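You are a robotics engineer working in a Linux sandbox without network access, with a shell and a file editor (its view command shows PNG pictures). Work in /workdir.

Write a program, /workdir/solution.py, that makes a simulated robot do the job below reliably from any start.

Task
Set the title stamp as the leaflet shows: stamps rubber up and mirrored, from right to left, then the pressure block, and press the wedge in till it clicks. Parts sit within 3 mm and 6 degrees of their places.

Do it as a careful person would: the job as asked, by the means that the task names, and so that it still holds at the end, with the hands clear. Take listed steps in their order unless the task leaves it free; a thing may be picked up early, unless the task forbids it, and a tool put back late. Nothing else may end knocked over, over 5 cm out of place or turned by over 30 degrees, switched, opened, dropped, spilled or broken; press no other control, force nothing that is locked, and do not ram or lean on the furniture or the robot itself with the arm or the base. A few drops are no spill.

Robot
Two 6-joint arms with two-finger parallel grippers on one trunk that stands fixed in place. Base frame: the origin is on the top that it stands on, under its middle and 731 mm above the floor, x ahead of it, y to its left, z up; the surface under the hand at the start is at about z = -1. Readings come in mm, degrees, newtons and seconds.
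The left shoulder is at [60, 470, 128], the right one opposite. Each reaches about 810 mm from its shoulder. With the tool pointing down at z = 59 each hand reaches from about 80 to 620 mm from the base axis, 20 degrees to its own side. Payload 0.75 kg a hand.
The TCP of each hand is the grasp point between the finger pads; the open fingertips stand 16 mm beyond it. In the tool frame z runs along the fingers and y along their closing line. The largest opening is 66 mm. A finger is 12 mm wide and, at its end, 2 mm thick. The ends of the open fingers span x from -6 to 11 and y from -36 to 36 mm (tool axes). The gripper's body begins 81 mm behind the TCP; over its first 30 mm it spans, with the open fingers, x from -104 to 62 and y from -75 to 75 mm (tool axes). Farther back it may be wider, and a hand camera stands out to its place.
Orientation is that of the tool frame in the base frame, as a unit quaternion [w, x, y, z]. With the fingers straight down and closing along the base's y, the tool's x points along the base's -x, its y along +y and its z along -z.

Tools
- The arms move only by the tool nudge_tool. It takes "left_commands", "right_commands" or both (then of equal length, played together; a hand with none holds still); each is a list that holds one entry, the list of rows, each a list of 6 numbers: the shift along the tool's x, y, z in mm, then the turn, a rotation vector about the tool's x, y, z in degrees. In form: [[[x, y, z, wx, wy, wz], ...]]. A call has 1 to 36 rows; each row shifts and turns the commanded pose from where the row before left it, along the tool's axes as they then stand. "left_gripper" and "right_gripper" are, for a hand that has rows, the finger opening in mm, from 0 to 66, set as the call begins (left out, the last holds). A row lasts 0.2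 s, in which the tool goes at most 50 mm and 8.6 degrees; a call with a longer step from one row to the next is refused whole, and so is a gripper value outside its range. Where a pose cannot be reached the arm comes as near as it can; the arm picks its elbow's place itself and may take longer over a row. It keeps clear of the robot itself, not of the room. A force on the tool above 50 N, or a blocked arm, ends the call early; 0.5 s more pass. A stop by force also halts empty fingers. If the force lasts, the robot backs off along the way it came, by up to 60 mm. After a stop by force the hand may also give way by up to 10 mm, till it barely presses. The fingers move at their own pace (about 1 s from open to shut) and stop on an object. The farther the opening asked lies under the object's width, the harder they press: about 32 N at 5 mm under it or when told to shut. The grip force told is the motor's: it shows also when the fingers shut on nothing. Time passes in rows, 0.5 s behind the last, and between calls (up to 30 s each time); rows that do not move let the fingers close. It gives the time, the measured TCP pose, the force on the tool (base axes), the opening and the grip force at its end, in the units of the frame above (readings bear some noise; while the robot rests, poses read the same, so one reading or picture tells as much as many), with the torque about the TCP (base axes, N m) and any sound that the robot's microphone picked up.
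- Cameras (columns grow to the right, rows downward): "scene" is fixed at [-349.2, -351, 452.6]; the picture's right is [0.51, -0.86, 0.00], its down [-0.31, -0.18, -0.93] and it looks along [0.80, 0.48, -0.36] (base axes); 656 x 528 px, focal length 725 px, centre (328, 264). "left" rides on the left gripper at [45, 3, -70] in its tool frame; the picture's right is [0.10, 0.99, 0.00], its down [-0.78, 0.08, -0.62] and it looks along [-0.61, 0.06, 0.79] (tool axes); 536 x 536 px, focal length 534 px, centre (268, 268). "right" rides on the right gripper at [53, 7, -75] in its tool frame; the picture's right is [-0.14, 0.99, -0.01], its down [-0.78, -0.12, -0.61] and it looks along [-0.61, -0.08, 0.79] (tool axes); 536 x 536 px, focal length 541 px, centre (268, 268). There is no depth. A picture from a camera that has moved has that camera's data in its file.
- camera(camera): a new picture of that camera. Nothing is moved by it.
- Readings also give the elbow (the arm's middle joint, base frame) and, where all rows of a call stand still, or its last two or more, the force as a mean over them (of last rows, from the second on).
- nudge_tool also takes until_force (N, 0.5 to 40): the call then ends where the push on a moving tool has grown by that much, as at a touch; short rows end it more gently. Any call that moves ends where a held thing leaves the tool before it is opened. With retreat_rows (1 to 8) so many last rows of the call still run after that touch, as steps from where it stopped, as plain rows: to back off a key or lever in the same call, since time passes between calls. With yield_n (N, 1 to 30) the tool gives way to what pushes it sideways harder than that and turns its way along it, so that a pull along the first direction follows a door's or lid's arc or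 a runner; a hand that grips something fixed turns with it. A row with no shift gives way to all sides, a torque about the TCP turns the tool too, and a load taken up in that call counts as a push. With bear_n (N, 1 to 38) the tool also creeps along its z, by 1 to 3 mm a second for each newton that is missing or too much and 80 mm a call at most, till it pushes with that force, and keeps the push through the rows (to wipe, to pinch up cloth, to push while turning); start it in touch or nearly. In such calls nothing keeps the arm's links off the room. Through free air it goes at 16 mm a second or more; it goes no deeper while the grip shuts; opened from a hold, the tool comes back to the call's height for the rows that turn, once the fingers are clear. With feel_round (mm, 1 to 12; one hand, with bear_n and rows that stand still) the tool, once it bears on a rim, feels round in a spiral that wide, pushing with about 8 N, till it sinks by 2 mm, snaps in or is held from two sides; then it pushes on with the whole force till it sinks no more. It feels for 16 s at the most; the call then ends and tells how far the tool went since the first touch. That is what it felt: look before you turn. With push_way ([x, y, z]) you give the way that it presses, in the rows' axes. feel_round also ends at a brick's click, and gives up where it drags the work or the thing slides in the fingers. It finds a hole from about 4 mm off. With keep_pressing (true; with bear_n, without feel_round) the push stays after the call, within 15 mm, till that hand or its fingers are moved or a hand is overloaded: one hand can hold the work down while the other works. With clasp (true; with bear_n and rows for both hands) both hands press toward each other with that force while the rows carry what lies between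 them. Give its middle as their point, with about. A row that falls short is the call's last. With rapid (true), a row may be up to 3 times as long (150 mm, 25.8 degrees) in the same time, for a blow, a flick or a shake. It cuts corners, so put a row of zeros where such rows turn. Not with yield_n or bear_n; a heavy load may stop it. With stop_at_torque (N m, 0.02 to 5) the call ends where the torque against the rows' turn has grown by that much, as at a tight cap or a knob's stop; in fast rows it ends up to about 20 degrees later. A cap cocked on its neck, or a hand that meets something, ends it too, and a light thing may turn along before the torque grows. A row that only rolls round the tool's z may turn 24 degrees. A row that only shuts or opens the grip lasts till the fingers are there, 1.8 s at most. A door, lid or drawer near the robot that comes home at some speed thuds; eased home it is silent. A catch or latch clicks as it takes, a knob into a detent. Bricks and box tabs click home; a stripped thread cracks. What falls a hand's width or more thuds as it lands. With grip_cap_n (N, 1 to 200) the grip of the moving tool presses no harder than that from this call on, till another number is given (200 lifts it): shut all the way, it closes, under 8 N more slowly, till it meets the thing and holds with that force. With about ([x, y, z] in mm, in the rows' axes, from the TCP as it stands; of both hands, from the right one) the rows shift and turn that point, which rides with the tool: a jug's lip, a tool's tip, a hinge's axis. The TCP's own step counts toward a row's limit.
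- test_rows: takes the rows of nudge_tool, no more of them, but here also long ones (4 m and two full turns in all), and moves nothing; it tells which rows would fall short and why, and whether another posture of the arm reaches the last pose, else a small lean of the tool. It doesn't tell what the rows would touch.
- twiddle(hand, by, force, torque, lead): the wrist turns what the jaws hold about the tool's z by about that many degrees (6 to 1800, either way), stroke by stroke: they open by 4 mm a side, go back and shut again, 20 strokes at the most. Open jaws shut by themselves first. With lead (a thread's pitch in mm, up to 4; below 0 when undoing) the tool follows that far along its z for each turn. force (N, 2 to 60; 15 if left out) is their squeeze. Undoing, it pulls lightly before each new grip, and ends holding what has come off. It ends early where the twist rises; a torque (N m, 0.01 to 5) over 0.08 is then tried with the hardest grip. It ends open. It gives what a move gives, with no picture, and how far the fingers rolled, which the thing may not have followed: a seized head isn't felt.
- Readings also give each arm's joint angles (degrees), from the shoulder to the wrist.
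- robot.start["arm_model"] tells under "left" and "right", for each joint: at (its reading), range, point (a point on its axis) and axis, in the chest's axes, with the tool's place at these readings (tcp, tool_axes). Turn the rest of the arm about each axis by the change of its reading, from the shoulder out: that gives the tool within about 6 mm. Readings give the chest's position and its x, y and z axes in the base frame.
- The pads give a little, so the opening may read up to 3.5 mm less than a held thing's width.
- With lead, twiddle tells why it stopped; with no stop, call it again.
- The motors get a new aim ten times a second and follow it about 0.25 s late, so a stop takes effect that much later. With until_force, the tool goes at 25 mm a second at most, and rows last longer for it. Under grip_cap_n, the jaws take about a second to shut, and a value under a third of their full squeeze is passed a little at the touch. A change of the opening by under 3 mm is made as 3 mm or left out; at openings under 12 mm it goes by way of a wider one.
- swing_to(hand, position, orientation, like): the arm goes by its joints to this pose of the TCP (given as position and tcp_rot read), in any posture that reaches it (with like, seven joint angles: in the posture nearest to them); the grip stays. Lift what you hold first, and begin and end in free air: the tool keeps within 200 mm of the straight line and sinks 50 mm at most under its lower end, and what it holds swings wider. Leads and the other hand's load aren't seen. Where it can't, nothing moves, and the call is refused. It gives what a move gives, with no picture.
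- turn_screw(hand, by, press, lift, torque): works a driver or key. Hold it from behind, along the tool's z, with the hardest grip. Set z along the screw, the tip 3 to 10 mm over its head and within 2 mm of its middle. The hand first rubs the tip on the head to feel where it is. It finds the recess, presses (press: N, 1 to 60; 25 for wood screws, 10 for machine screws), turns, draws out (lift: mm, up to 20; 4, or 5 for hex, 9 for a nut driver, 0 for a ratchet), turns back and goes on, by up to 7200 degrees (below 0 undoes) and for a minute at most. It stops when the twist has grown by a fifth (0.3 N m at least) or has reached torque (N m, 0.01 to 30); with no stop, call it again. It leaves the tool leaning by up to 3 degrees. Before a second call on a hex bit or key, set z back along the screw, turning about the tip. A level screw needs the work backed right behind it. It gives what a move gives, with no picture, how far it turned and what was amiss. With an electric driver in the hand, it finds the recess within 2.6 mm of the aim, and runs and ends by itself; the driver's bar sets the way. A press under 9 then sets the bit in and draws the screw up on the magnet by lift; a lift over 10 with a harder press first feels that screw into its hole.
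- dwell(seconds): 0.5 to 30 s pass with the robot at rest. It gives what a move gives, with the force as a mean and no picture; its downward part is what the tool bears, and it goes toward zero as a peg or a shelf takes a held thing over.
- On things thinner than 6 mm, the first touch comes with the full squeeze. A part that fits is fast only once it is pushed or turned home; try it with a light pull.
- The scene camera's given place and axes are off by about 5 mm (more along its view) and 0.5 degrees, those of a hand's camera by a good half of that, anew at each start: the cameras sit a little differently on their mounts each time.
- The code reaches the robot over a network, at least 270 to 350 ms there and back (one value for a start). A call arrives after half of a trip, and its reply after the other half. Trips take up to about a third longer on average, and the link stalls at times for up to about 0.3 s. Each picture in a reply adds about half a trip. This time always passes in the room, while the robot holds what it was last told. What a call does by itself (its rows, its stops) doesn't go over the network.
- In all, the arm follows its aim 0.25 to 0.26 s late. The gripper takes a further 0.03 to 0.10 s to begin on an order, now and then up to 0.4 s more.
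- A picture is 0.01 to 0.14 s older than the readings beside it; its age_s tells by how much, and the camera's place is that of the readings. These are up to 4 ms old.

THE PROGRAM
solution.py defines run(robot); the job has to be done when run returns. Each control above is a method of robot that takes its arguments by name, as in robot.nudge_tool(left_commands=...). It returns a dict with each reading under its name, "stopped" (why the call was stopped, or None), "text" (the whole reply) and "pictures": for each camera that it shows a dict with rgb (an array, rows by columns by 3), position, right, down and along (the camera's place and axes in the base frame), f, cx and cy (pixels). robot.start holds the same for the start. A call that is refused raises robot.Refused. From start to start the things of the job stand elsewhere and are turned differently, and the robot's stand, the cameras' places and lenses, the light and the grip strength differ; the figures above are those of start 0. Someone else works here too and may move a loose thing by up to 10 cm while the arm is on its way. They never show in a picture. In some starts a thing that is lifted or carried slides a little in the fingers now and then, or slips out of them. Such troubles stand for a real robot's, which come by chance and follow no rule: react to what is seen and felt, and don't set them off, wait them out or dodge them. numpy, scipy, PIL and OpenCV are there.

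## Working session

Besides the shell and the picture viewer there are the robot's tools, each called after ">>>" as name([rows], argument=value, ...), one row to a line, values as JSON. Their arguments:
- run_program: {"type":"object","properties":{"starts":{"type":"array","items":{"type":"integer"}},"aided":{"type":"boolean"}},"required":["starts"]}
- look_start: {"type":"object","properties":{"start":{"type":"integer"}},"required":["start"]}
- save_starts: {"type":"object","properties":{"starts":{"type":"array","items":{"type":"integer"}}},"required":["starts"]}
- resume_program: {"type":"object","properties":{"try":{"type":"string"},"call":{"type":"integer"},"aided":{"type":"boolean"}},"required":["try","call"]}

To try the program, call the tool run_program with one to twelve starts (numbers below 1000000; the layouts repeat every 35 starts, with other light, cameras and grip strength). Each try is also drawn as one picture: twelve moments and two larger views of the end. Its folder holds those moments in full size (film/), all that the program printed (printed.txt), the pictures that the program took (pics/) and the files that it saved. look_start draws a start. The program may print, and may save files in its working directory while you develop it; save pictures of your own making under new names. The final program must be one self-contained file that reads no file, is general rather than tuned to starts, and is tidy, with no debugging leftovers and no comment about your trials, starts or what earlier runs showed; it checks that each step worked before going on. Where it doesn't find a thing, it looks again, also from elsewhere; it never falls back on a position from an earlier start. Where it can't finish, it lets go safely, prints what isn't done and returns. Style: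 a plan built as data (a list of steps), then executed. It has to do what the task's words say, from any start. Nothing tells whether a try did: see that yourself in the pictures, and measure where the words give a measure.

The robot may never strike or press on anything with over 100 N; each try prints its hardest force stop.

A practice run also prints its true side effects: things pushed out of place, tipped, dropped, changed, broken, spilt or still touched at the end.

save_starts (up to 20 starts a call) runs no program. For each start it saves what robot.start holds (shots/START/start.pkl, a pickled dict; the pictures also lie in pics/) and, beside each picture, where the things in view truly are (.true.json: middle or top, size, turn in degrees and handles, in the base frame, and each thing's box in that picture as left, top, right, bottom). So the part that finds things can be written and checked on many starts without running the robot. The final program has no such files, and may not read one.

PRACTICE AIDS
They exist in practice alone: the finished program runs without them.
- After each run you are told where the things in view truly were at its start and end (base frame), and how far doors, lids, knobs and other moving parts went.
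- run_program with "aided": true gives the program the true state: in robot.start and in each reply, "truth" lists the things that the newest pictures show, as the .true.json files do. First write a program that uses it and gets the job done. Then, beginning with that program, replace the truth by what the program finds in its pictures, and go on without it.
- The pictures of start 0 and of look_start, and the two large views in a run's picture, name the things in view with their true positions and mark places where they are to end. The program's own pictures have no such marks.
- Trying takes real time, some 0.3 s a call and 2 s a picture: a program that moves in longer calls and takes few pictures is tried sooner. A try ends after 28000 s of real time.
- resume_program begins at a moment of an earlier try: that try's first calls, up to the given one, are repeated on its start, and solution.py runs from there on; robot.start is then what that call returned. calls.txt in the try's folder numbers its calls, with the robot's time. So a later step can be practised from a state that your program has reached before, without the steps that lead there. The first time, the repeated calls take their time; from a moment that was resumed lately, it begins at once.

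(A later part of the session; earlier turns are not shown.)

View /workdir/view/lay.png

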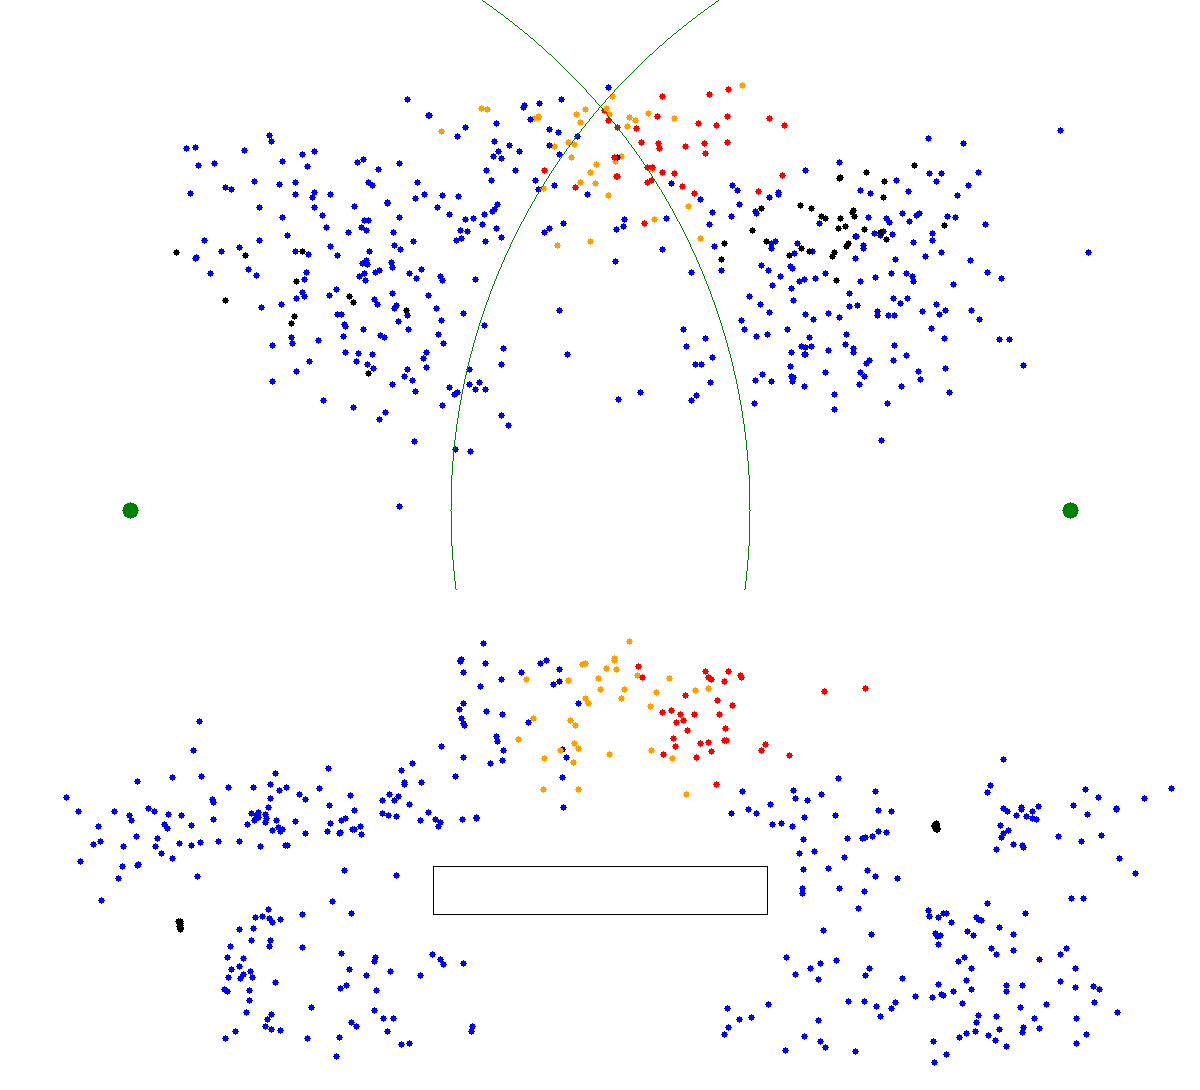

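```bash
cd /workdir; cat > solution.py <<'E'
import numpy as np, pickle, time, os
from scipy.spatial.transform import Rotation as Rot
def quatR(q): return Rot.from_quat([q[1],q[2],q[3],q[0]]).as_matrix()
DOWN=np.diag([-1.,1,-1])
def Rz(a): return Rot.from_euler('z',a,degrees=True).as_matrix()
def Ry(a): return Rot.from_euler('y',a,degrees=True).as_matrix()
def rows(p0,R0,p1,R1,step=30,turn=8):
    w=Rot.from_matrix(R0.T@R1).as_rotvec(degrees=True)
    n=int(max(1,np.ceil(np.linalg.norm(p1-p0)/step),np.ceil(np.linalg.norm(w)/turn)))
    out=[];R=R0
    for i in range(n):
        out.append([*(R.T@(p1-p0)/n),*(w/n)]);R=R@Rot.from_rotvec(w/n,degrees=True).as_matrix()
    return [[float(v) for v in r] for r in out]
def run(robot):
    log=[robot.start]
    print(os.getcwd(),os.listdir('.'),[m for m in dir(robot) if not m.startswith('_')])
    cmd={h:(np.array(robot.start[h+'_position']),quatR(robot.start[h+'_tcp_rot'])) for h in('left','right')}
    def go(h,p,R,g=None):
        p=np.array(p,float);t=time.time()
        kw={h+'_commands':[rows(*cmd[h],p,R)]}
        if g is not None: kw[h+'_gripper']=g
        r=robot.nudge_tool(**kw);cmd[h]=(p,R)
        print(h,p,'err',np.round(np.array(r[h+'_position'])-p,1),np.round(Rot.from_matrix(quatR(r[h+'_tcp_rot'])@R.T).as_rotvec(degrees=True),1),r[h+'_contact_force'],r['stopped'],list(r['pictures']),round(time.time()-t,1),r['time'])
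        log.append(r);return r
    r=go('right',[340,-150,230],DOWN);print(r['text'],r.keys())
    go('right',[340,-150,230],DOWN)
    go('right',[340,-150,230],DOWN)
    go('left',[400,110,230],DOWN@Ry(-20))
    t=time.time();r=robot.camera(camera='left');print(r['text'],r.keys(),time.time()-t);log.append(r)
    go('left',[430,20,150],DOWN@Ry(-20))
    log.append(robot.camera(camera='left'))
    go('left',[450,210,150],DOWN@Ry(-20))
    log.append(robot.camera(camera='left'))
    go('left',[320,200,100],DOWN)
    log.append(robot.camera(camera='left'))
    go('left',[335,200,90],Rz(80)@DOWN)
    log.append(robot.camera(camera='left'))
    go('left',[335,200,90],Rz(0)@DOWN)
    go('left',[338,230,90],Rz(-100)@DOWN,18)
    log.append(robot.camera(camera='left'))
    go('left',[310,50,90],Rz(-100)@DOWN,0)
    log.append(robot.camera(camera='left'))
    go('left',[383,35,70],Rz(-39)@DOWN,66)
    log.append(robot.camera(camera='left'))
    pickle.dump(log,open('log.pkl','wb'))
E
```

```text
(no output)
```

>>> run_program(starts=[0], aided=true)

```text
start 0: the program ran to its end; ended at 29 s after 20 calls; force stops 0; side effects: none; picture: runs/004_start0/film.png
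truly, at the start (base frame, mm): letter stamp middle [420.0, 356.0, 31.0], turned 118.0 degrees; letter stamp middle [175.0, -96.0, 31.0], turned 151.0 degrees; letter stamp middle [294.0, 241.0, 31.0], turned 87.0 degrees; letter stamp middle [297.0, -225.0, 31.0], turned -123.0 degrees; letter stamp middle [405.0, 402.0, 31.0], turned 80.0 degrees; heart stamp middle [178.0, -40.0, 31.0], turned 139.0 degrees; letter stamp middle [404.0, 293.0, 31.0], turned -143.0 degrees; letter stamp middle [224.0, -201.0, 31.0], turned 174.0 degrees; star stamp middle [471.0, 193.0, 31.0], turned 143.0 degrees; letter stamp middle [344.0, -23.0, 31.0], turned 170.0 degrees; letter stamp middle [319.0, 379.0, 31.0], turned -178.0 degrees; pressure block middle [439.0, 159.0, 30.0], turned -28.0 degrees; locking wedge middle [383.0, 25.0, 22.0], turned 51.0 degrees; spare peg middle [327.0, -124.0, 31.0], turned -113.0 degrees; stamp holder middle [323.0, 120.0, 28.0], turned -100.0 degrees; setting board middle [353.0, 115.0, 12.0], turned -100.0 degrees
truly, at the end (base frame, mm): letter stamp middle [420.0, 356.0, 31.0], turned 118.0 degrees; letter stamp middle [175.0, -96.0, 31.0], turned 151.0 degrees; letter stamp middle [294.0, 241.0, 31.0], turned 87.0 degrees; letter stamp middle [297.0, -225.0, 31.0], turned -123.0 degrees; letter stamp middle [405.0, 402.0, 31.0], turned 80.0 degrees; heart stamp middle [178.0, -40.0, 31.0], turned 139.0 degrees; letter stamp middle [404.0, 293.0, 31.0], turned -143.0 degrees; letter stamp middle [224.0, -201.0, 31.0], turned 174.0 degrees; star stamp middle [471.0, 193.0, 31.0], turned 143.0 degrees; letter stamp middle [344.0, -23.0, 31.0], turned 170.0 degrees; letter stamp middle [319.0, 379.0, 31.0], turned -178.0 degrees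; pressure block middle [439.0, 159.0, 30.0], turned -28.0 degrees; locking wedge middle [383.0, 25.0, 22.0], turned 51.0 degrees; setting board middle [353.0, 115.0, 12.0], turned -100.0 degrees; stamp holder middle [323.0, 120.0, 28.0], turned -100.0 degrees; spare peg middle [327.0, -124.0, 31.0], turned -113.0 degrees
start0 ['.link', 'solution.py', 'printed.txt', 'pics'] ['Refused', 'start']
right [ 340. -150.  230.] err [ 1.8  1.6 -3.4] [-0.5  0.3 -0.2] [4.7, 5.3, 1.6] None [] 0.8 1.3
time: 1.3
left_position: [301.3, 184.8, 275.4]
left_tcp_rot: [-0.005, 0.002, 1.0, 0.006]
left_contact_force: [-1.8, 1.0, -0.2]
left_ft_torque: [-0.01, -0.07, 0.04]
left_finger_gap: 65.9
left_finger_force: 0.1
left_joint angles: [49.8, 4.2, 0.0, 75.8, 0.0, 101.0, 49.5]
left_elbow: [112.9, 408.2, 423.1]
right_position: [341.8, -148.4, 226.6]
right_tcp_rot: [-0.003, 0.002, 1.0, -0.004]
right_contact_force: [4.7, 5.3, 1.6]
right_ft_torque: [-0.13, 0.07, -0.01]
right_finger_gap: 65.9
right_finger_force: 0.0
right_joint angles: [48.8, 14.1, 0.0, 71.7, 0.0, 94.9, 48.9]
right_elbow: [145.9, -371.9, 405.1]
right joints allow a turn about the tool's z of: [120.0, -220.0]
chest position: [0.0, 0.1, 128.0]
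chest axes: [[1.0, 0.0, 0.0], [0.0, 1.0, 0.0], [0.0, 0.0, 1.0]] dict_keys(['stopped', 'text', 'time', 'left_position', 'left_tcp_rot', 'left_contact_force', 'left_ft_torque', 'left_finger_gap', 'left_finger_force', 'left_joint angles', 'left_elbow', 'right_position', 'right_tcp_rot', 'right_contact_force', 'right_ft_torque', 'right_finger_gap', 'right_finger_force', 'right_joint angles', 'right_elbow', "right joints allow a turn about the tool's z of", 'chest position', 'chest axes', 'truth', 'pictures'])
right [ 340. -150.  230.] err [ 1.6  1.6 -4.1] [-0.6  0.5 -0.2] [5.1, 6.1, 2.7] None [] 0.5 2.3
right [ 340. -150.  230.] err [ 1.6  1.6 -4.1] [-0.6  0.5 -0.2] [3.8, 5.2, 2.5] None [] 0.5 3.4
left [400. 110. 230.] err [-1.3  3.  -0.4] [ 0.2  0.5 -0.1] [-2.1, 4.8, -2.6] None [] 1.0 5.2
taken dict_keys(['stopped', 'text', 'taken', 'truth', 'pictures']) 0.5770072937011719
left [430.  20. 150.] err [-1.4  1.5  1.1] [ 0.2  0.2 -0.2] [-5.9, 7.9, -1.8] None [] 1.2 7.5
left [450. 210. 150.] err [ 0.6 -2.3 -7.1] [0.4 0.8 0.3] [4.9, -3.5, 0.8] None [] 1.6 10.2
left [320. 200. 100.] err [ 2.4 -2.4 -5. ] [ 0.3  0.  -0.2] [3.5, -4.6, -1.2] None [] 1.2 12.6
left [335. 200.  90.] err [-2.3  1.   1.1] [ 0.   0.  -0.3] [-3.0, 2.4, 0.2] None [] 1.8 16.2
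left [335. 200.  90.] err [-0.2  0.5  1.4] [-0.2  0.   0.5] [-1.0, 1.7, 0.6] None [] 1.8 19.6
left [338. 230.  90.] err [ 0.1 -2.1 -3.4] [0.2 0.6 0. ] [3.6, -5.0, -1.8] None [] 2.1 23.1
left [310.  50.  90.] err [-0.5  0.   1.3] [0. 0. 0.] [-3.0, 5.2, -1.2] None [] 1.3 25.8
left [383.  35.  70.] err [0.7 0.3 0.8] [ 0.3  0.1 -0.2] [-5.4, 6.5, -0.9] None [] 1.4 28.8
```

```bash
cd /workdir; ls runs/004_start0 runs/004_start0/pics | head -60; cat > mont.py <<'E'
import sys,cv2,numpy as np
def mont(ims,cols,out,scale=1):
    ims=[cv2.resize(i,None,fx=scale,fy=scale,interpolation=cv2.INTER_CUBIC if scale>1 else cv2.INTER_AREA) for i in ims]
    H=max(i.shape[0] for i in ims);W=max(i.shape[1] for i in ims)
    ims=[np.pad(i,((0,H-i.shape[0]),(0,W-i.shape[1]),(0,0))) for i in ims]
    while len(ims)%cols: ims.append(np.zeros_like(ims[0]))
    cv2.imwrite(out,np.vstack([np.hstack(ims[k:k+cols]) for k in range(0,len(ims),cols)]))
E
python3 -c "
import pickle,cv2
from mont import mont
L=pickle.load(open('runs/004_start0/log.pkl','rb'))
P=[r['pictures']['left']['rgb'][::-1,::-1,::-1].copy() for r in L[1:] if r['pictures']]
mont(P[:3],3,'view/a.png',1.25);mont(P[3:],3,'view/b.png',1.25)
"
```

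```text
runs/004_start0:
calls.txt
film
film.png
log.pkl
pics
printed.txt
solution.py

runs/004_start0/pics:
000_left.json
000_left.png
000_right.json
000_right.png
000_scene.json
000_scene.png
006_left.json
006_left.png
008_left.json
008_left.png
011_left.json
011_left.png
013_left.json
013_left.png
016_left.json
016_left.png
020_left.json
020_left.png
022_left.json
022_left.png
025_left.json
025_left.png
```

View /workdir/view/a.png

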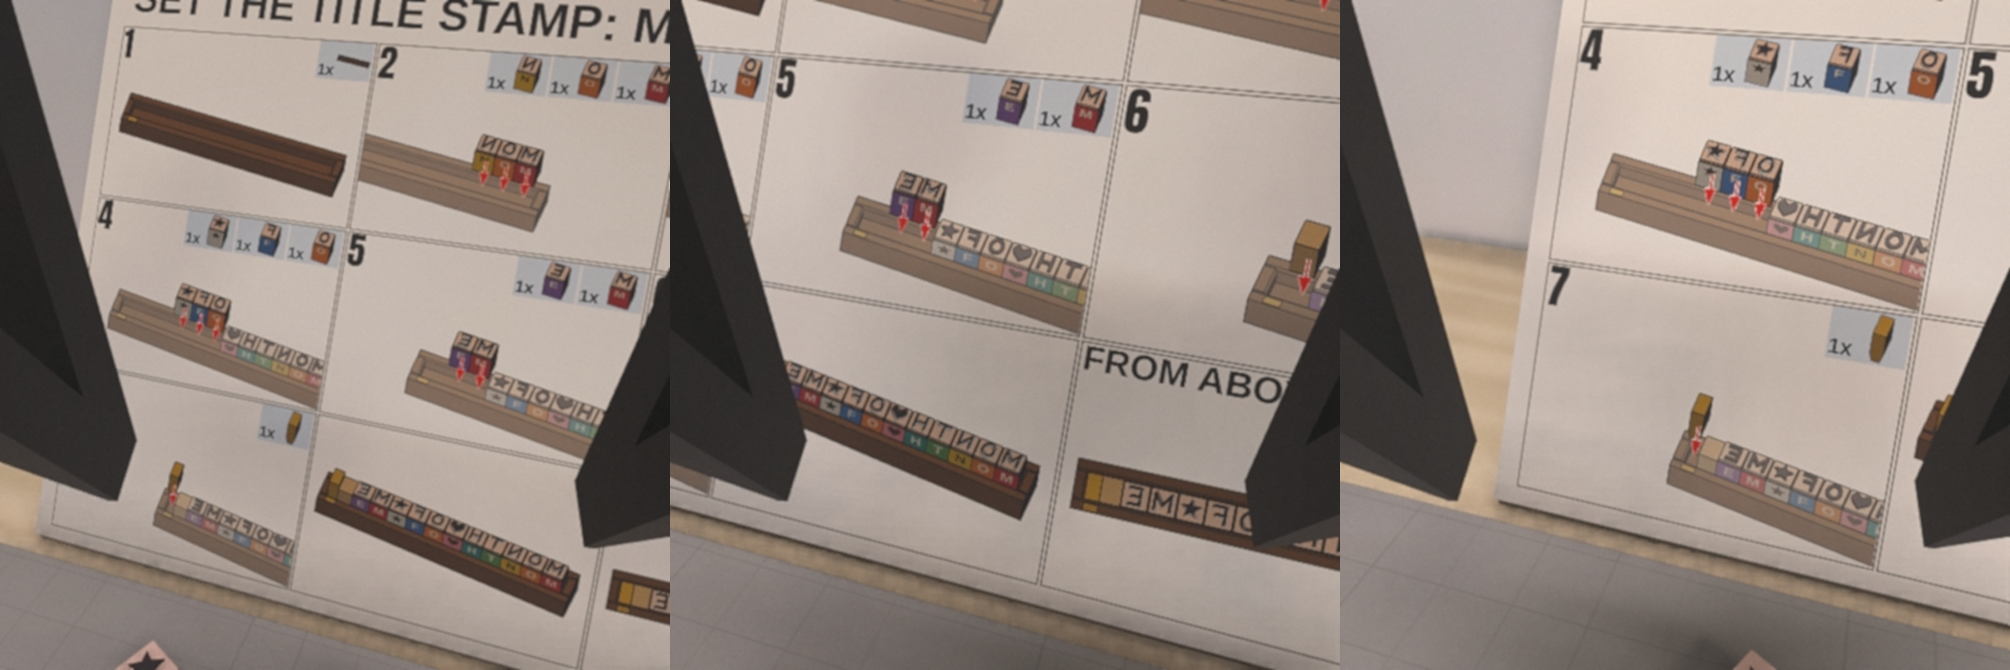

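View /workdir/view/b.png

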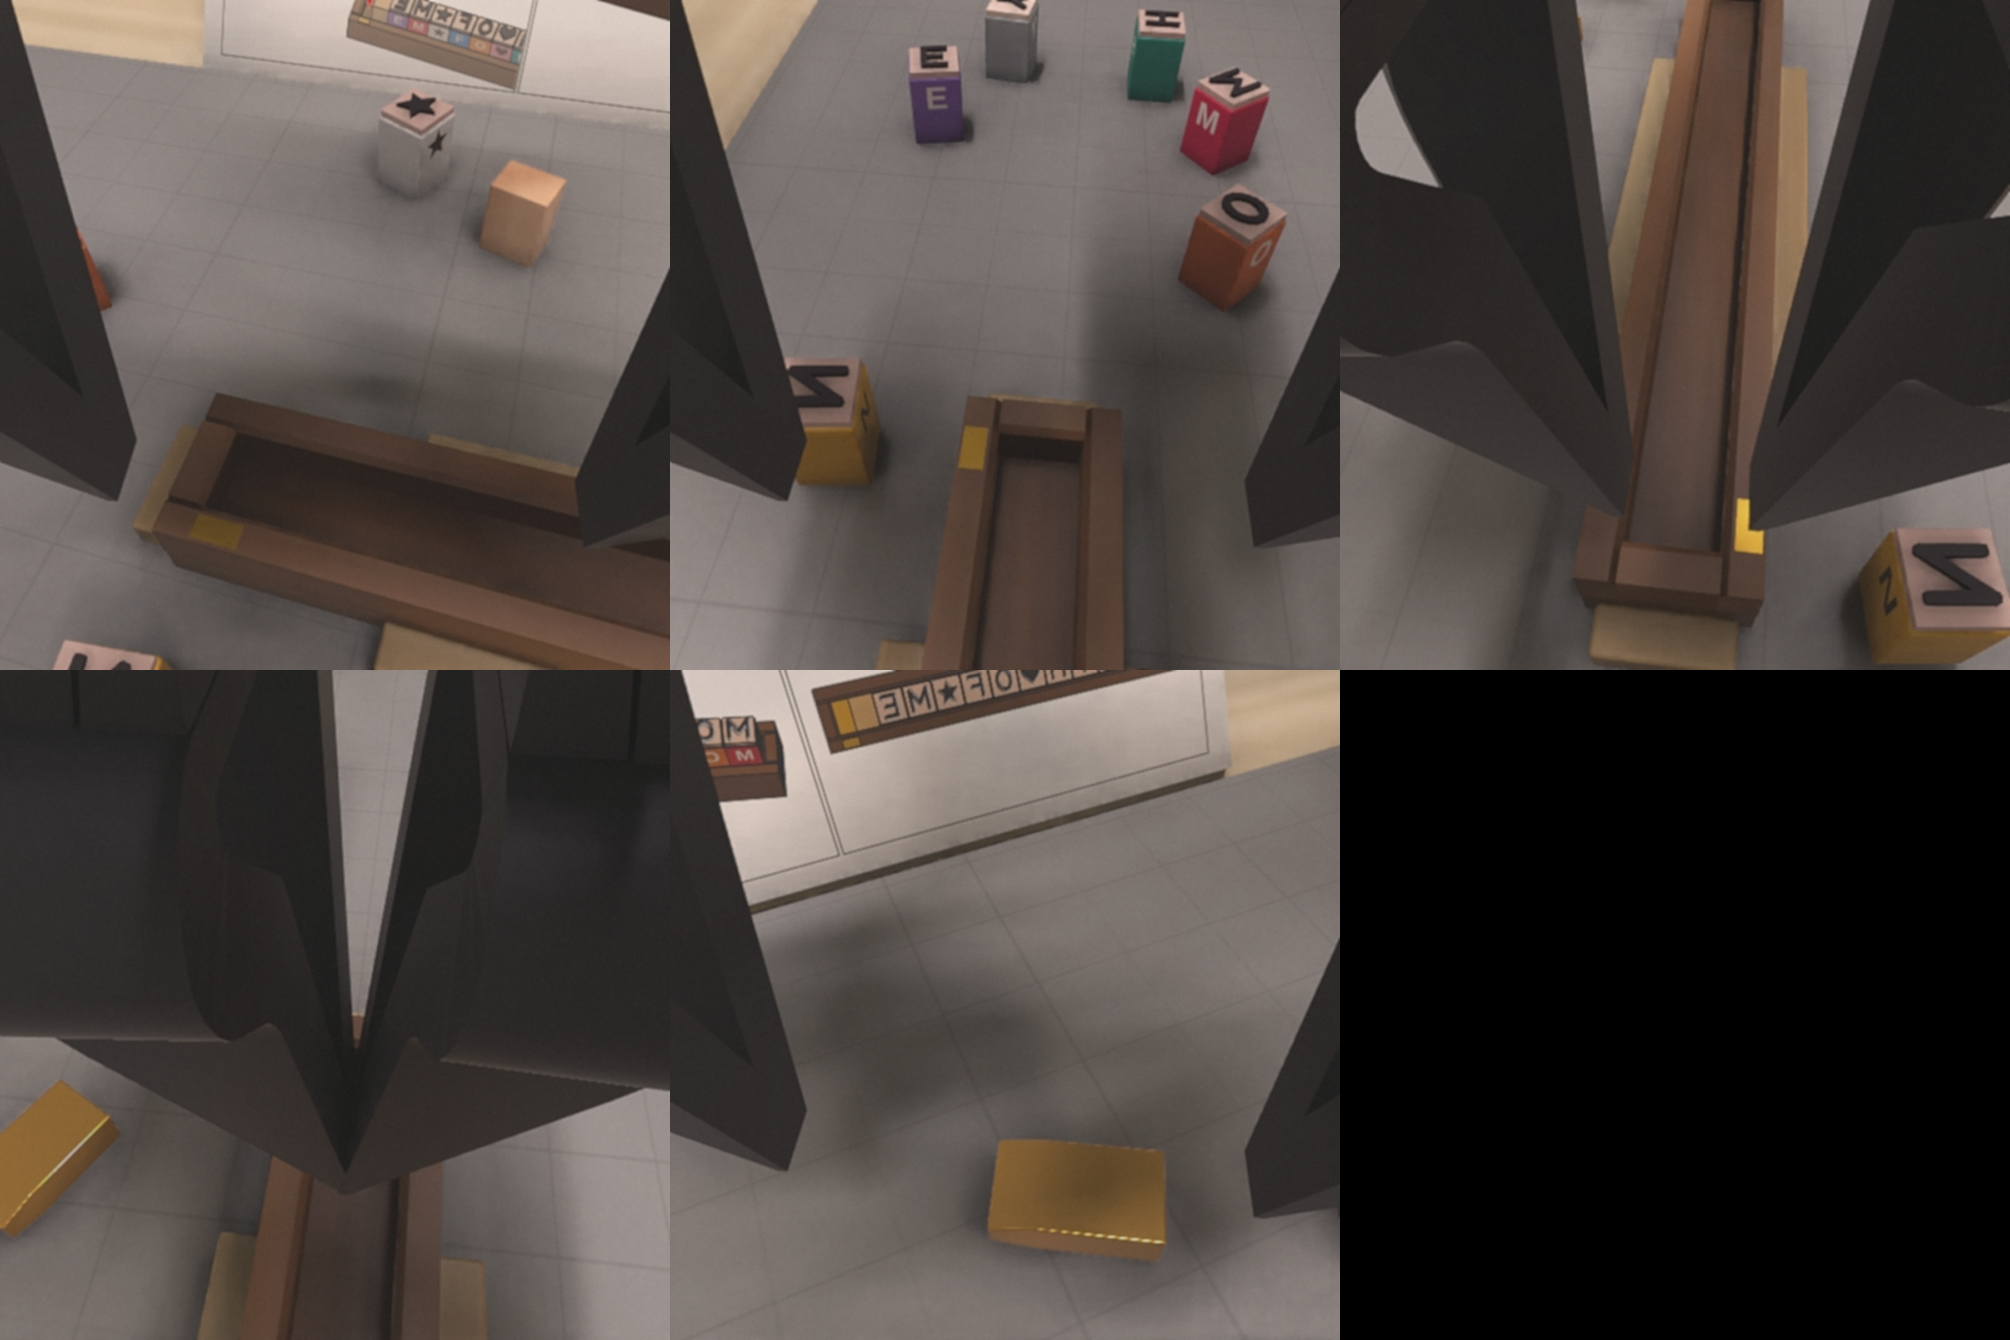

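```bash
cd /workdir; cat > t1.py <<'E'
import pickle,cv2,numpy as np,json
from mont import mont
L=pickle.load(open('runs/004_start0/log.pkl','rb'))
P=[r['pictures']['left'] for r in L[1:] if r['pictures']]
S=lambda s,h:pickle.load(open(f'shots/{s}/start.pkl','rb'))['pictures'][h]
out=[]
for p in (P[4],S(1,'left'),S(16,'right')):
    g=np.log(p['rgb'].astype(np.float32).mean(2)+5)
    h=cv2.GaussianBlur(g,(0,0),1)-cv2.GaussianBlur(g,(0,0),4)
    out.append(cv2.cvtColor(np.clip(128+h*3000,0,255).astype(np.uint8),cv2.COLOR_GRAY2BGR))
mont(out,3,'view/a.png')
# leaflet strips
out=[]
for s in range(40):
    best=None
    for h in('right','left'):
        im=S(s,h)['rgb'][::-1,::-1,::-1].copy();g=im.mean(2)
        m=(g<0.55*cv2.dilate(cv2.blur(g,(5,5)),np.ones((45,45)))).astype(np.uint8)
        for c in cv2.findContours(m,cv2.RETR_EXTERNAL,cv2.CHAIN_APPROX_SIMPLE)[0]:
            (x,y),(w,hh),a=cv2.minAreaRect(c)
            if w<hh:w,hh,a=hh,w,a-90
            if 130<w<300 and 5<w/hh<9 and cv2.contourArea(c)>0.8*w*hh:
                M=cv2.getRotationMatrix2D((x,y),a,240/w);M[:,2]+=np.array([125-x,22-y]);best=cv2.warpAffine(im,M,(250,44))
    if best is not None: out.append(cv2.convertScaleAbs(best,alpha=220/np.percentile(best,98)))
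print(len(out));mont(out,4,'view/b.png')
E
python3 t1.py
```

```text
26
```

View /workdir/view/a.png

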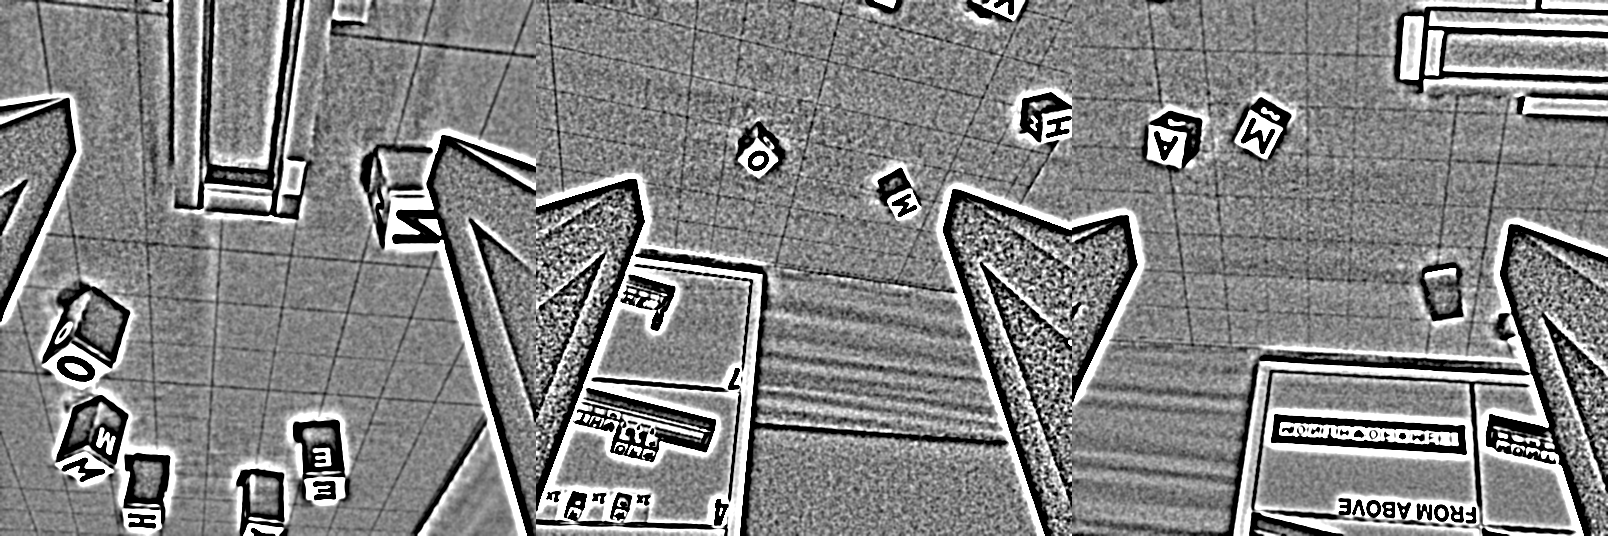

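View /workdir/view/b.png

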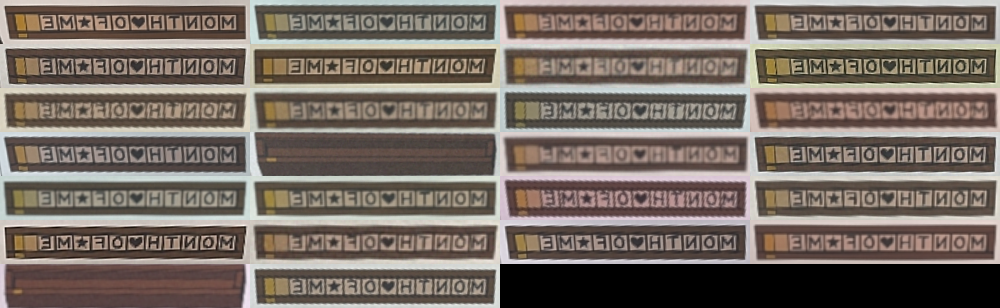

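```bash
cd /workdir; cat > t2.py <<'E'
import pickle,cv2,numpy as np,json
from mont import mont
from scipy.spatial.transform import Rotation as Rot
from scipy.optimize import minimize
from scipy.ndimage import gaussian_filter1d
L=pickle.load(open('runs/004_start0/log.pkl','rb'))
P=[r['pictures']['left'] for r in L[1:] if r['pictures']]
S=lambda s,h:pickle.load(open(f'shots/{s}/start.pkl','rb'))['pictures'][h]
out=[]
for p,yaw,z,c0 in ((P[4],-100,17,(323,120)),(P[3],-100,17,(323,120)),(S(0,'right'),-100,17,(323,120)),(S(1,'right'),-97,9,(301,55)),(S(16,'right'),-91,9,(324,40))):
    g=np.log(p['rgb'].astype(np.float32).mean(2)+5)
    h=cv2.GaussianBlur(g,(0,0),3)-cv2.GaussianBlur(g,(0,0),.8)
    ok=cv2.dilate((np.abs(h)>0.06).astype(np.uint8),np.ones((9,9)))==0
    ok&=g>np.log(65)
    v,u=np.nonzero(ok);w=h[v,u]
    R0=Rot.from_euler('z',-yaw,degrees=True).as_matrix()@np.array([p['right'],p['down'],p['along']]).T
    C=Rot.from_euler('z',-yaw,degrees=True).apply(p['position']-np.array([*c0,z]))
    d=np.stack([(u+.5-p['cx'])/p['f'],(v+.5-p['cy'])/p['f'],np.ones(len(u))],1)
    r=d@R0.T;X=C[:2]-r[:,:2]/r[:,2:]*C[2];k=(X[:,1]<170)&(abs(X[:,0])<380);d=d[k];w=w[k]
    def prof(x,s):
        r=d@(Rot.from_rotvec(x,degrees=True).as_matrix()@R0).T;X=C[:2]-r[:,:2]/r[:,2:]*C[2]
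        return [gaussian_filter1d(np.bincount(np.clip((X[:,a]+500)*5,0,4999).astype(int),w,5000),s*5) for a in(0,1)]
    sc=lambda x,s:-sum((q**2).sum() for q in prof(x,s))
    rng=np.random.default_rng(0)
    c=sorted([(sc(x,.8),tuple(x)) for x in rng.uniform(-6,6,(400,3))])
    r=min([minimize(sc,x,args=(.4,),method='Nelder-Mead',options=dict(xatol=.01,fatol=1e9,initial_simplex=np.array(x)+np.vstack([np.zeros(3),np.eye(3)]))) for _,x in c[:3]],key=lambda r:r.fun)
    print('rot',r.x.round(2),'C',C.round(1))
    for q in prof(r.x,.4):
        i=np.nonzero((q==cv2.dilate(q[None],np.ones((1,41)))[0])&(q>.15*q.max()))[0];print('  ',(i[0]/5-500).round(1),np.diff(i)/5,(q[i]/q.max()*9).astype(int))
    R=Rot.from_rotvec(r.x,degrees=True).as_matrix()@R0
    K=np.array([[p['f'],0,p['cx']-.5],[0,p['f'],p['cy']-.5],[0,0,1]])
    H=K@R.T@np.array([[.5,0,-400-C[0]],[0,-.5,200-C[1]],[0,0,-C[2]]])
    out.append(cv2.warpPerspective(np.where(ok,np.clip(128-h*3500,1,255),0).astype(np.uint8),H,(1600,680),flags=cv2.WARP_INVERSE_MAP|cv2.INTER_LINEAR))
o=np.where(out[0]>0,out[0],np.where(out[1]>0,out[1],out[3]))
cv2.imwrite('view/a.png',o)
E
python3 t2.py
```

```text
rot [0.47 1.36 0.53] C [-35.   -7.  144.6]
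   -220.4 [24.6 24.6 24.6 73. ] [4 2 3 5 9]
   -126.6 [27.2 24.8 24.2 24.4 24.4 24.6 24.6 24.4 24.2] [2 3 9 8 1 4 4 5 3 1]
rot [0.14 1.23 0.59] C [-70.3 -60.4 149. ]
   -201.8 [24.4 24.4 23.8 48.8 24.4 24.6] [1 2 9 1 8 4 2]
   -24.6 [ 8.4 44.  10.2 10.6  7.  17.2 24.  24.6 24.4 24.2] [7 3 5 1 9 1 8 6 5 6 5]
rot [-1.16 -1.14 -1.68] C [204.9   1.4 287.3]
   75.4 [25.2 25.2 25.2 24.4 25.2 25.2 25.  25.4 25.  24.4 25. ] [2 3 2 4 6 4 8 9 1 3 6 3]
   74.4 [24.8 25.4 25.2] [9 8 6 4]
rot [-0.32  0.72  0.87] C [157.7   0.6 285.6]
   22.8 [25.2 25.  25.  25.  25.  24.4 25.  25.  25. ] [2 1 8 9 2 3 5 3 6 5]
   29.6 [25.2 24.6 24.8 25.  25. ] [3 8 9 7 6 5]
rot [-1.07 -0.94 -0.87] C [142.3 -34.6 285. ]
   24.2 [50.6 25.2 50.6 24.4 25.2 25.4 25.2] [1 7 5 5 6 3 8 9]
   -19.0 [21.2 17.   8.4 25.2 15.2  9.8 24.8 19.4  5.8 25.4] [1 6 2 7 8 1 9 6 1 5 4]
```

View /workdir/view/a.png

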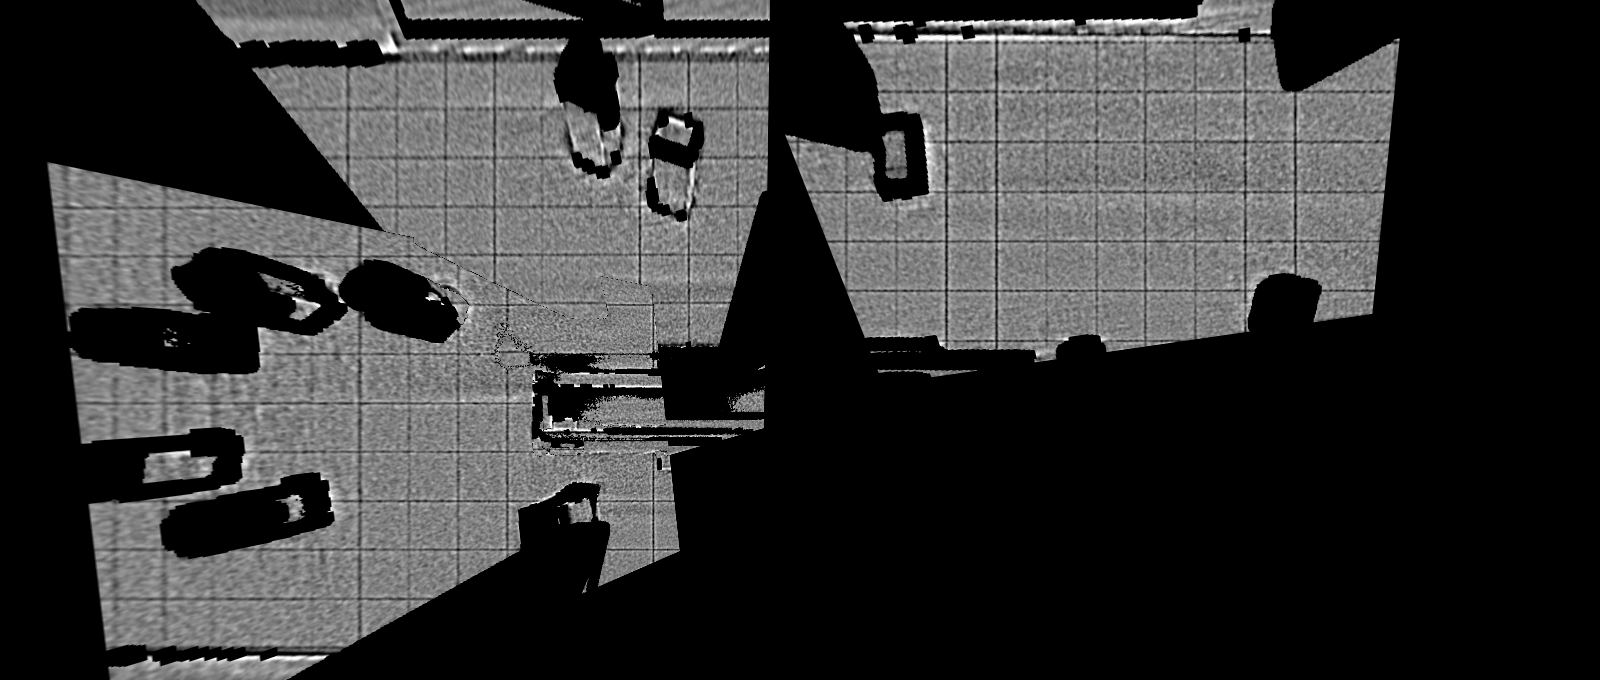

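```bash
cd /workdir; mkdir -p src exp
cat > src/a_head.py <<'E'
import itertools
from dataclasses import dataclass, field

import cv2
import numpy as np
from scipy.spatial.transform import Rotation

HANDS = ("left", "right")

# ------------------------------------------------------------------ rigid poses (4 x 4, mm, degrees)


def pose(rotation=None, position=(0, 0, 0)):
    out = np.eye(4)
    if rotation is not None:
        out[:3, :3] = rotation
    out[:3, 3] = position
    return out


def shift(x=0.0, y=0.0, z=0.0):
    return pose(None, (x, y, z))


def turn(x=0.0, y=0.0, z=0.0):
    """The pose that turns by this rotation vector."""
    return pose(cv2.Rodrigues(np.radians([float(x), float(y), float(z)]))[0])


def inverse(T):
    return pose(T[:3, :3].T, -T[:3, :3].T @ T[:3, 3])


def apply(T, points):
    return np.asarray(points, float) @ T[:3, :3].T + T[:3, 3]


def turn_of(T):
    return Rotation.from_matrix(T[:3, :3]).as_rotvec(degrees=True)


def norm(v):
    return float(np.linalg.norm(v))


def apart(A, B):
    """Distance and angle between two poses."""
    return norm(A[:3, 3] - B[:3, 3]), norm(turn_of(inverse(A) @ B))


def blend(A, B, share):
    rotation = A @ turn(*share * turn_of(inverse(A) @ B))
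    return pose(rotation[:3, :3], A[:3, 3] + share * (B[:3, 3] - A[:3, 3]))


def moved(T, step):
    """T shifted by step[:3] and turned about its own origin by step[3:], in the outer axes."""
    return pose((turn(*step[3:]) @ T)[:3, :3], T[:3, 3] + step[:3])


def step_between(A, B):
    return np.r_[B[:3, 3] - A[:3, 3], turn_of(B @ inverse(A))]

E
cat > exp/kin0.py <<'E'
import pickle, time
UPPER,FORE,TOOL,CRANK=305.9,300.0,199.7,11.23
def shoulder(h): return np.array([60,470 if h=='left' else -470,128.])
def fk(h,q):
    return shift(*shoulder(h))@turn(z=q[0])@turn(y=q[1]+CRANK)@shift(z=UPPER)@turn(y=q[2]-CRANK)@shift(z=FORE)@turn(z=q[3])@turn(y=q[4])@turn(z=q[5])@shift(z=TOOL)
def ik(h,T):
    w=T[:3,3]-TOOL*T[:3,2]-shoulder(h);d=norm(w)
    if d>UPPER+FORE-1: return None
    q1=np.degrees(np.arctan2(w[1],w[0]))
    q2=np.degrees(np.arccos(w[2]/d)-np.arccos((UPPER**2+d*d-FORE**2)/(2*UPPER*d)))-CRANK
    q3=np.degrees(np.arccos((d*d-UPPER**2-FORE**2)/(2*UPPER*FORE)))+CRANK
    R=(turn(z=q1)@turn(y=q2+q3))[:3,:3].T@T[:3,:3]
    return np.array([q1,q2,q3,*np.degrees([np.arctan2(R[1,2],R[0,2]),np.arccos(R[2,2]),np.arctan2(R[2,1],-R[2,0])])])
def read(r,h):
    q=r[h+'_tcp_rot'];return pose(Rotation.from_quat([*q[1:],q[0]]).as_matrix(),r[h+'_position'])
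DOWN=turn(y=180)
class X:
    def __init__(s,robot):
        s.robot=robot;s.cmd={h:read(robot.start,h) for h in HANDS};s.log=[dict(kind='start',r=robot.start)];s.last=robot.start
    def go(s,h,T,g=None,tag='',still=0,**kw):
        A=s.cmd[h];d,a=apart(A,T);n=int(max(1,np.ceil(d/30),np.ceil(a/8)))
        P=[blend(A,T,i/n) for i in range(n+1)]
        rows=[[float(v) for v in np.r_[D[:3,3],turn_of(D)]] for D in (inverse(a)@b for a,b in zip(P,P[1:]))]+[[0]*6]*still
        kw[h+'_commands']=[rows]
        if g is not None: kw[h+'_gripper']=g
        r=s.robot.nudge_tool(**kw);s.cmd[h]=T;s.last=r
        if r['stopped']: print('STOP',r['text'])
        s.log.append(dict(kind='go',h=h,cmd=T,r=r,tag=tag));return r
    def pic(s,h,tag=''):
        r=s.robot.camera(camera=h);s.log.append(dict(kind='pic',h=h,p=r['pictures'][h],truth=r.get('truth'),r=s.last,tag=tag))
    def save(s): pickle.dump(s.log,open('log.pkl','wb'))
E
cat > exp/e1.py <<'E'
def run(robot):
    x=X(robot);T=robot.start['truth'];T=T['things'] if isinstance(T,dict) else T
    H=[t for t in T if t['name']=='stamp holder'][0];W=[t for t in T if t['name']=='locking wedge'][0]
    B=shift(*H['centre'][:2],H['foot_top_z'][0])@turn(z=H['yaw'])
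    rng=np.random.default_rng(int(H['centre'][0]))
    park={h:shift(260,s*400,230)@DOWN for h,s in(('left',1),('right',-1))}
    x.go('right',park['right'])
    for h,s in(('left',1),('right',-1)):
        for y in(300,170,40):
            for px in (290,400):
                x.go(h,shift(px,s*y,270)@DOWN@turn(y=25));x.pic(h,'survey')
        x.go(h,shift(300,s*250,130)@DOWN)
        for g in (66,48,32,20):
            x.go(h,x.cmd[h],g,still=2);x.pic(h,'finger')
        for yaw in (90*-s,):
            for u in (-s*105,):
                C=B@shift(u,0,75)@turn(z=90+yaw)@DOWN
                x.go(h,C,66);x.pic(h,'holder')
                for i in range(24):
                    x.go(h,moved(C,np.r_[rng.normal(0,5,3),rng.normal(0,1.2,3)]),tag='fric')
                    if i%3==0: x.pic(h,'fric')
                    if i%6==1: x.go(h,x.cmd[h],tag='hold')
        for yaw,u,v,t in ((0,-s*100,20,20),(-45*s,-s*90,10,0),(45*s,-s*105,0,10),(90*s,-s*105,0,0),(0,-s*60,0,0)):
            C=B@shift(u,v,70)@turn(z=90+yaw)@DOWN@turn(y=t)
            if ik(h,C) is not None: x.go(h,C);x.pic(h,'holder')
        x.go(h,shift(300,s*200,130)@DOWN)
        for t in sorted([t for t in T if max(t['size'])<40 and t['centre'][1]*s>0],key=lambda t:abs(t['centre'][1])):
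            c=np.array(t['centre']);az=np.degrees(np.arctan2(*(c-shoulder(h))[1::-1]))
            for k in range(3 if 'wedge' in t['name'] else 1):
                yaw=rng.uniform(-60,60) if 'wedge' not in t['name'] else (k-1)*60
                for lean in(0,10,20,30):
                    C=shift(c[0],c[1],B[2,3]+70)@turn(z=az)@turn(y=-lean)@turn(z=yaw)@DOWN
                    q=ik(h,C)
                    if q is not None and q[2]>35: x.go(h,C);x.pic(h,t['name']);break
        x.go(h,shift(300,s*200,130)@DOWN);x.go(h,park[h])
    x.save()
E
cat src/a_head.py exp/kin0.py exp/e1.py > solution.py
```

```text
(no output)
```

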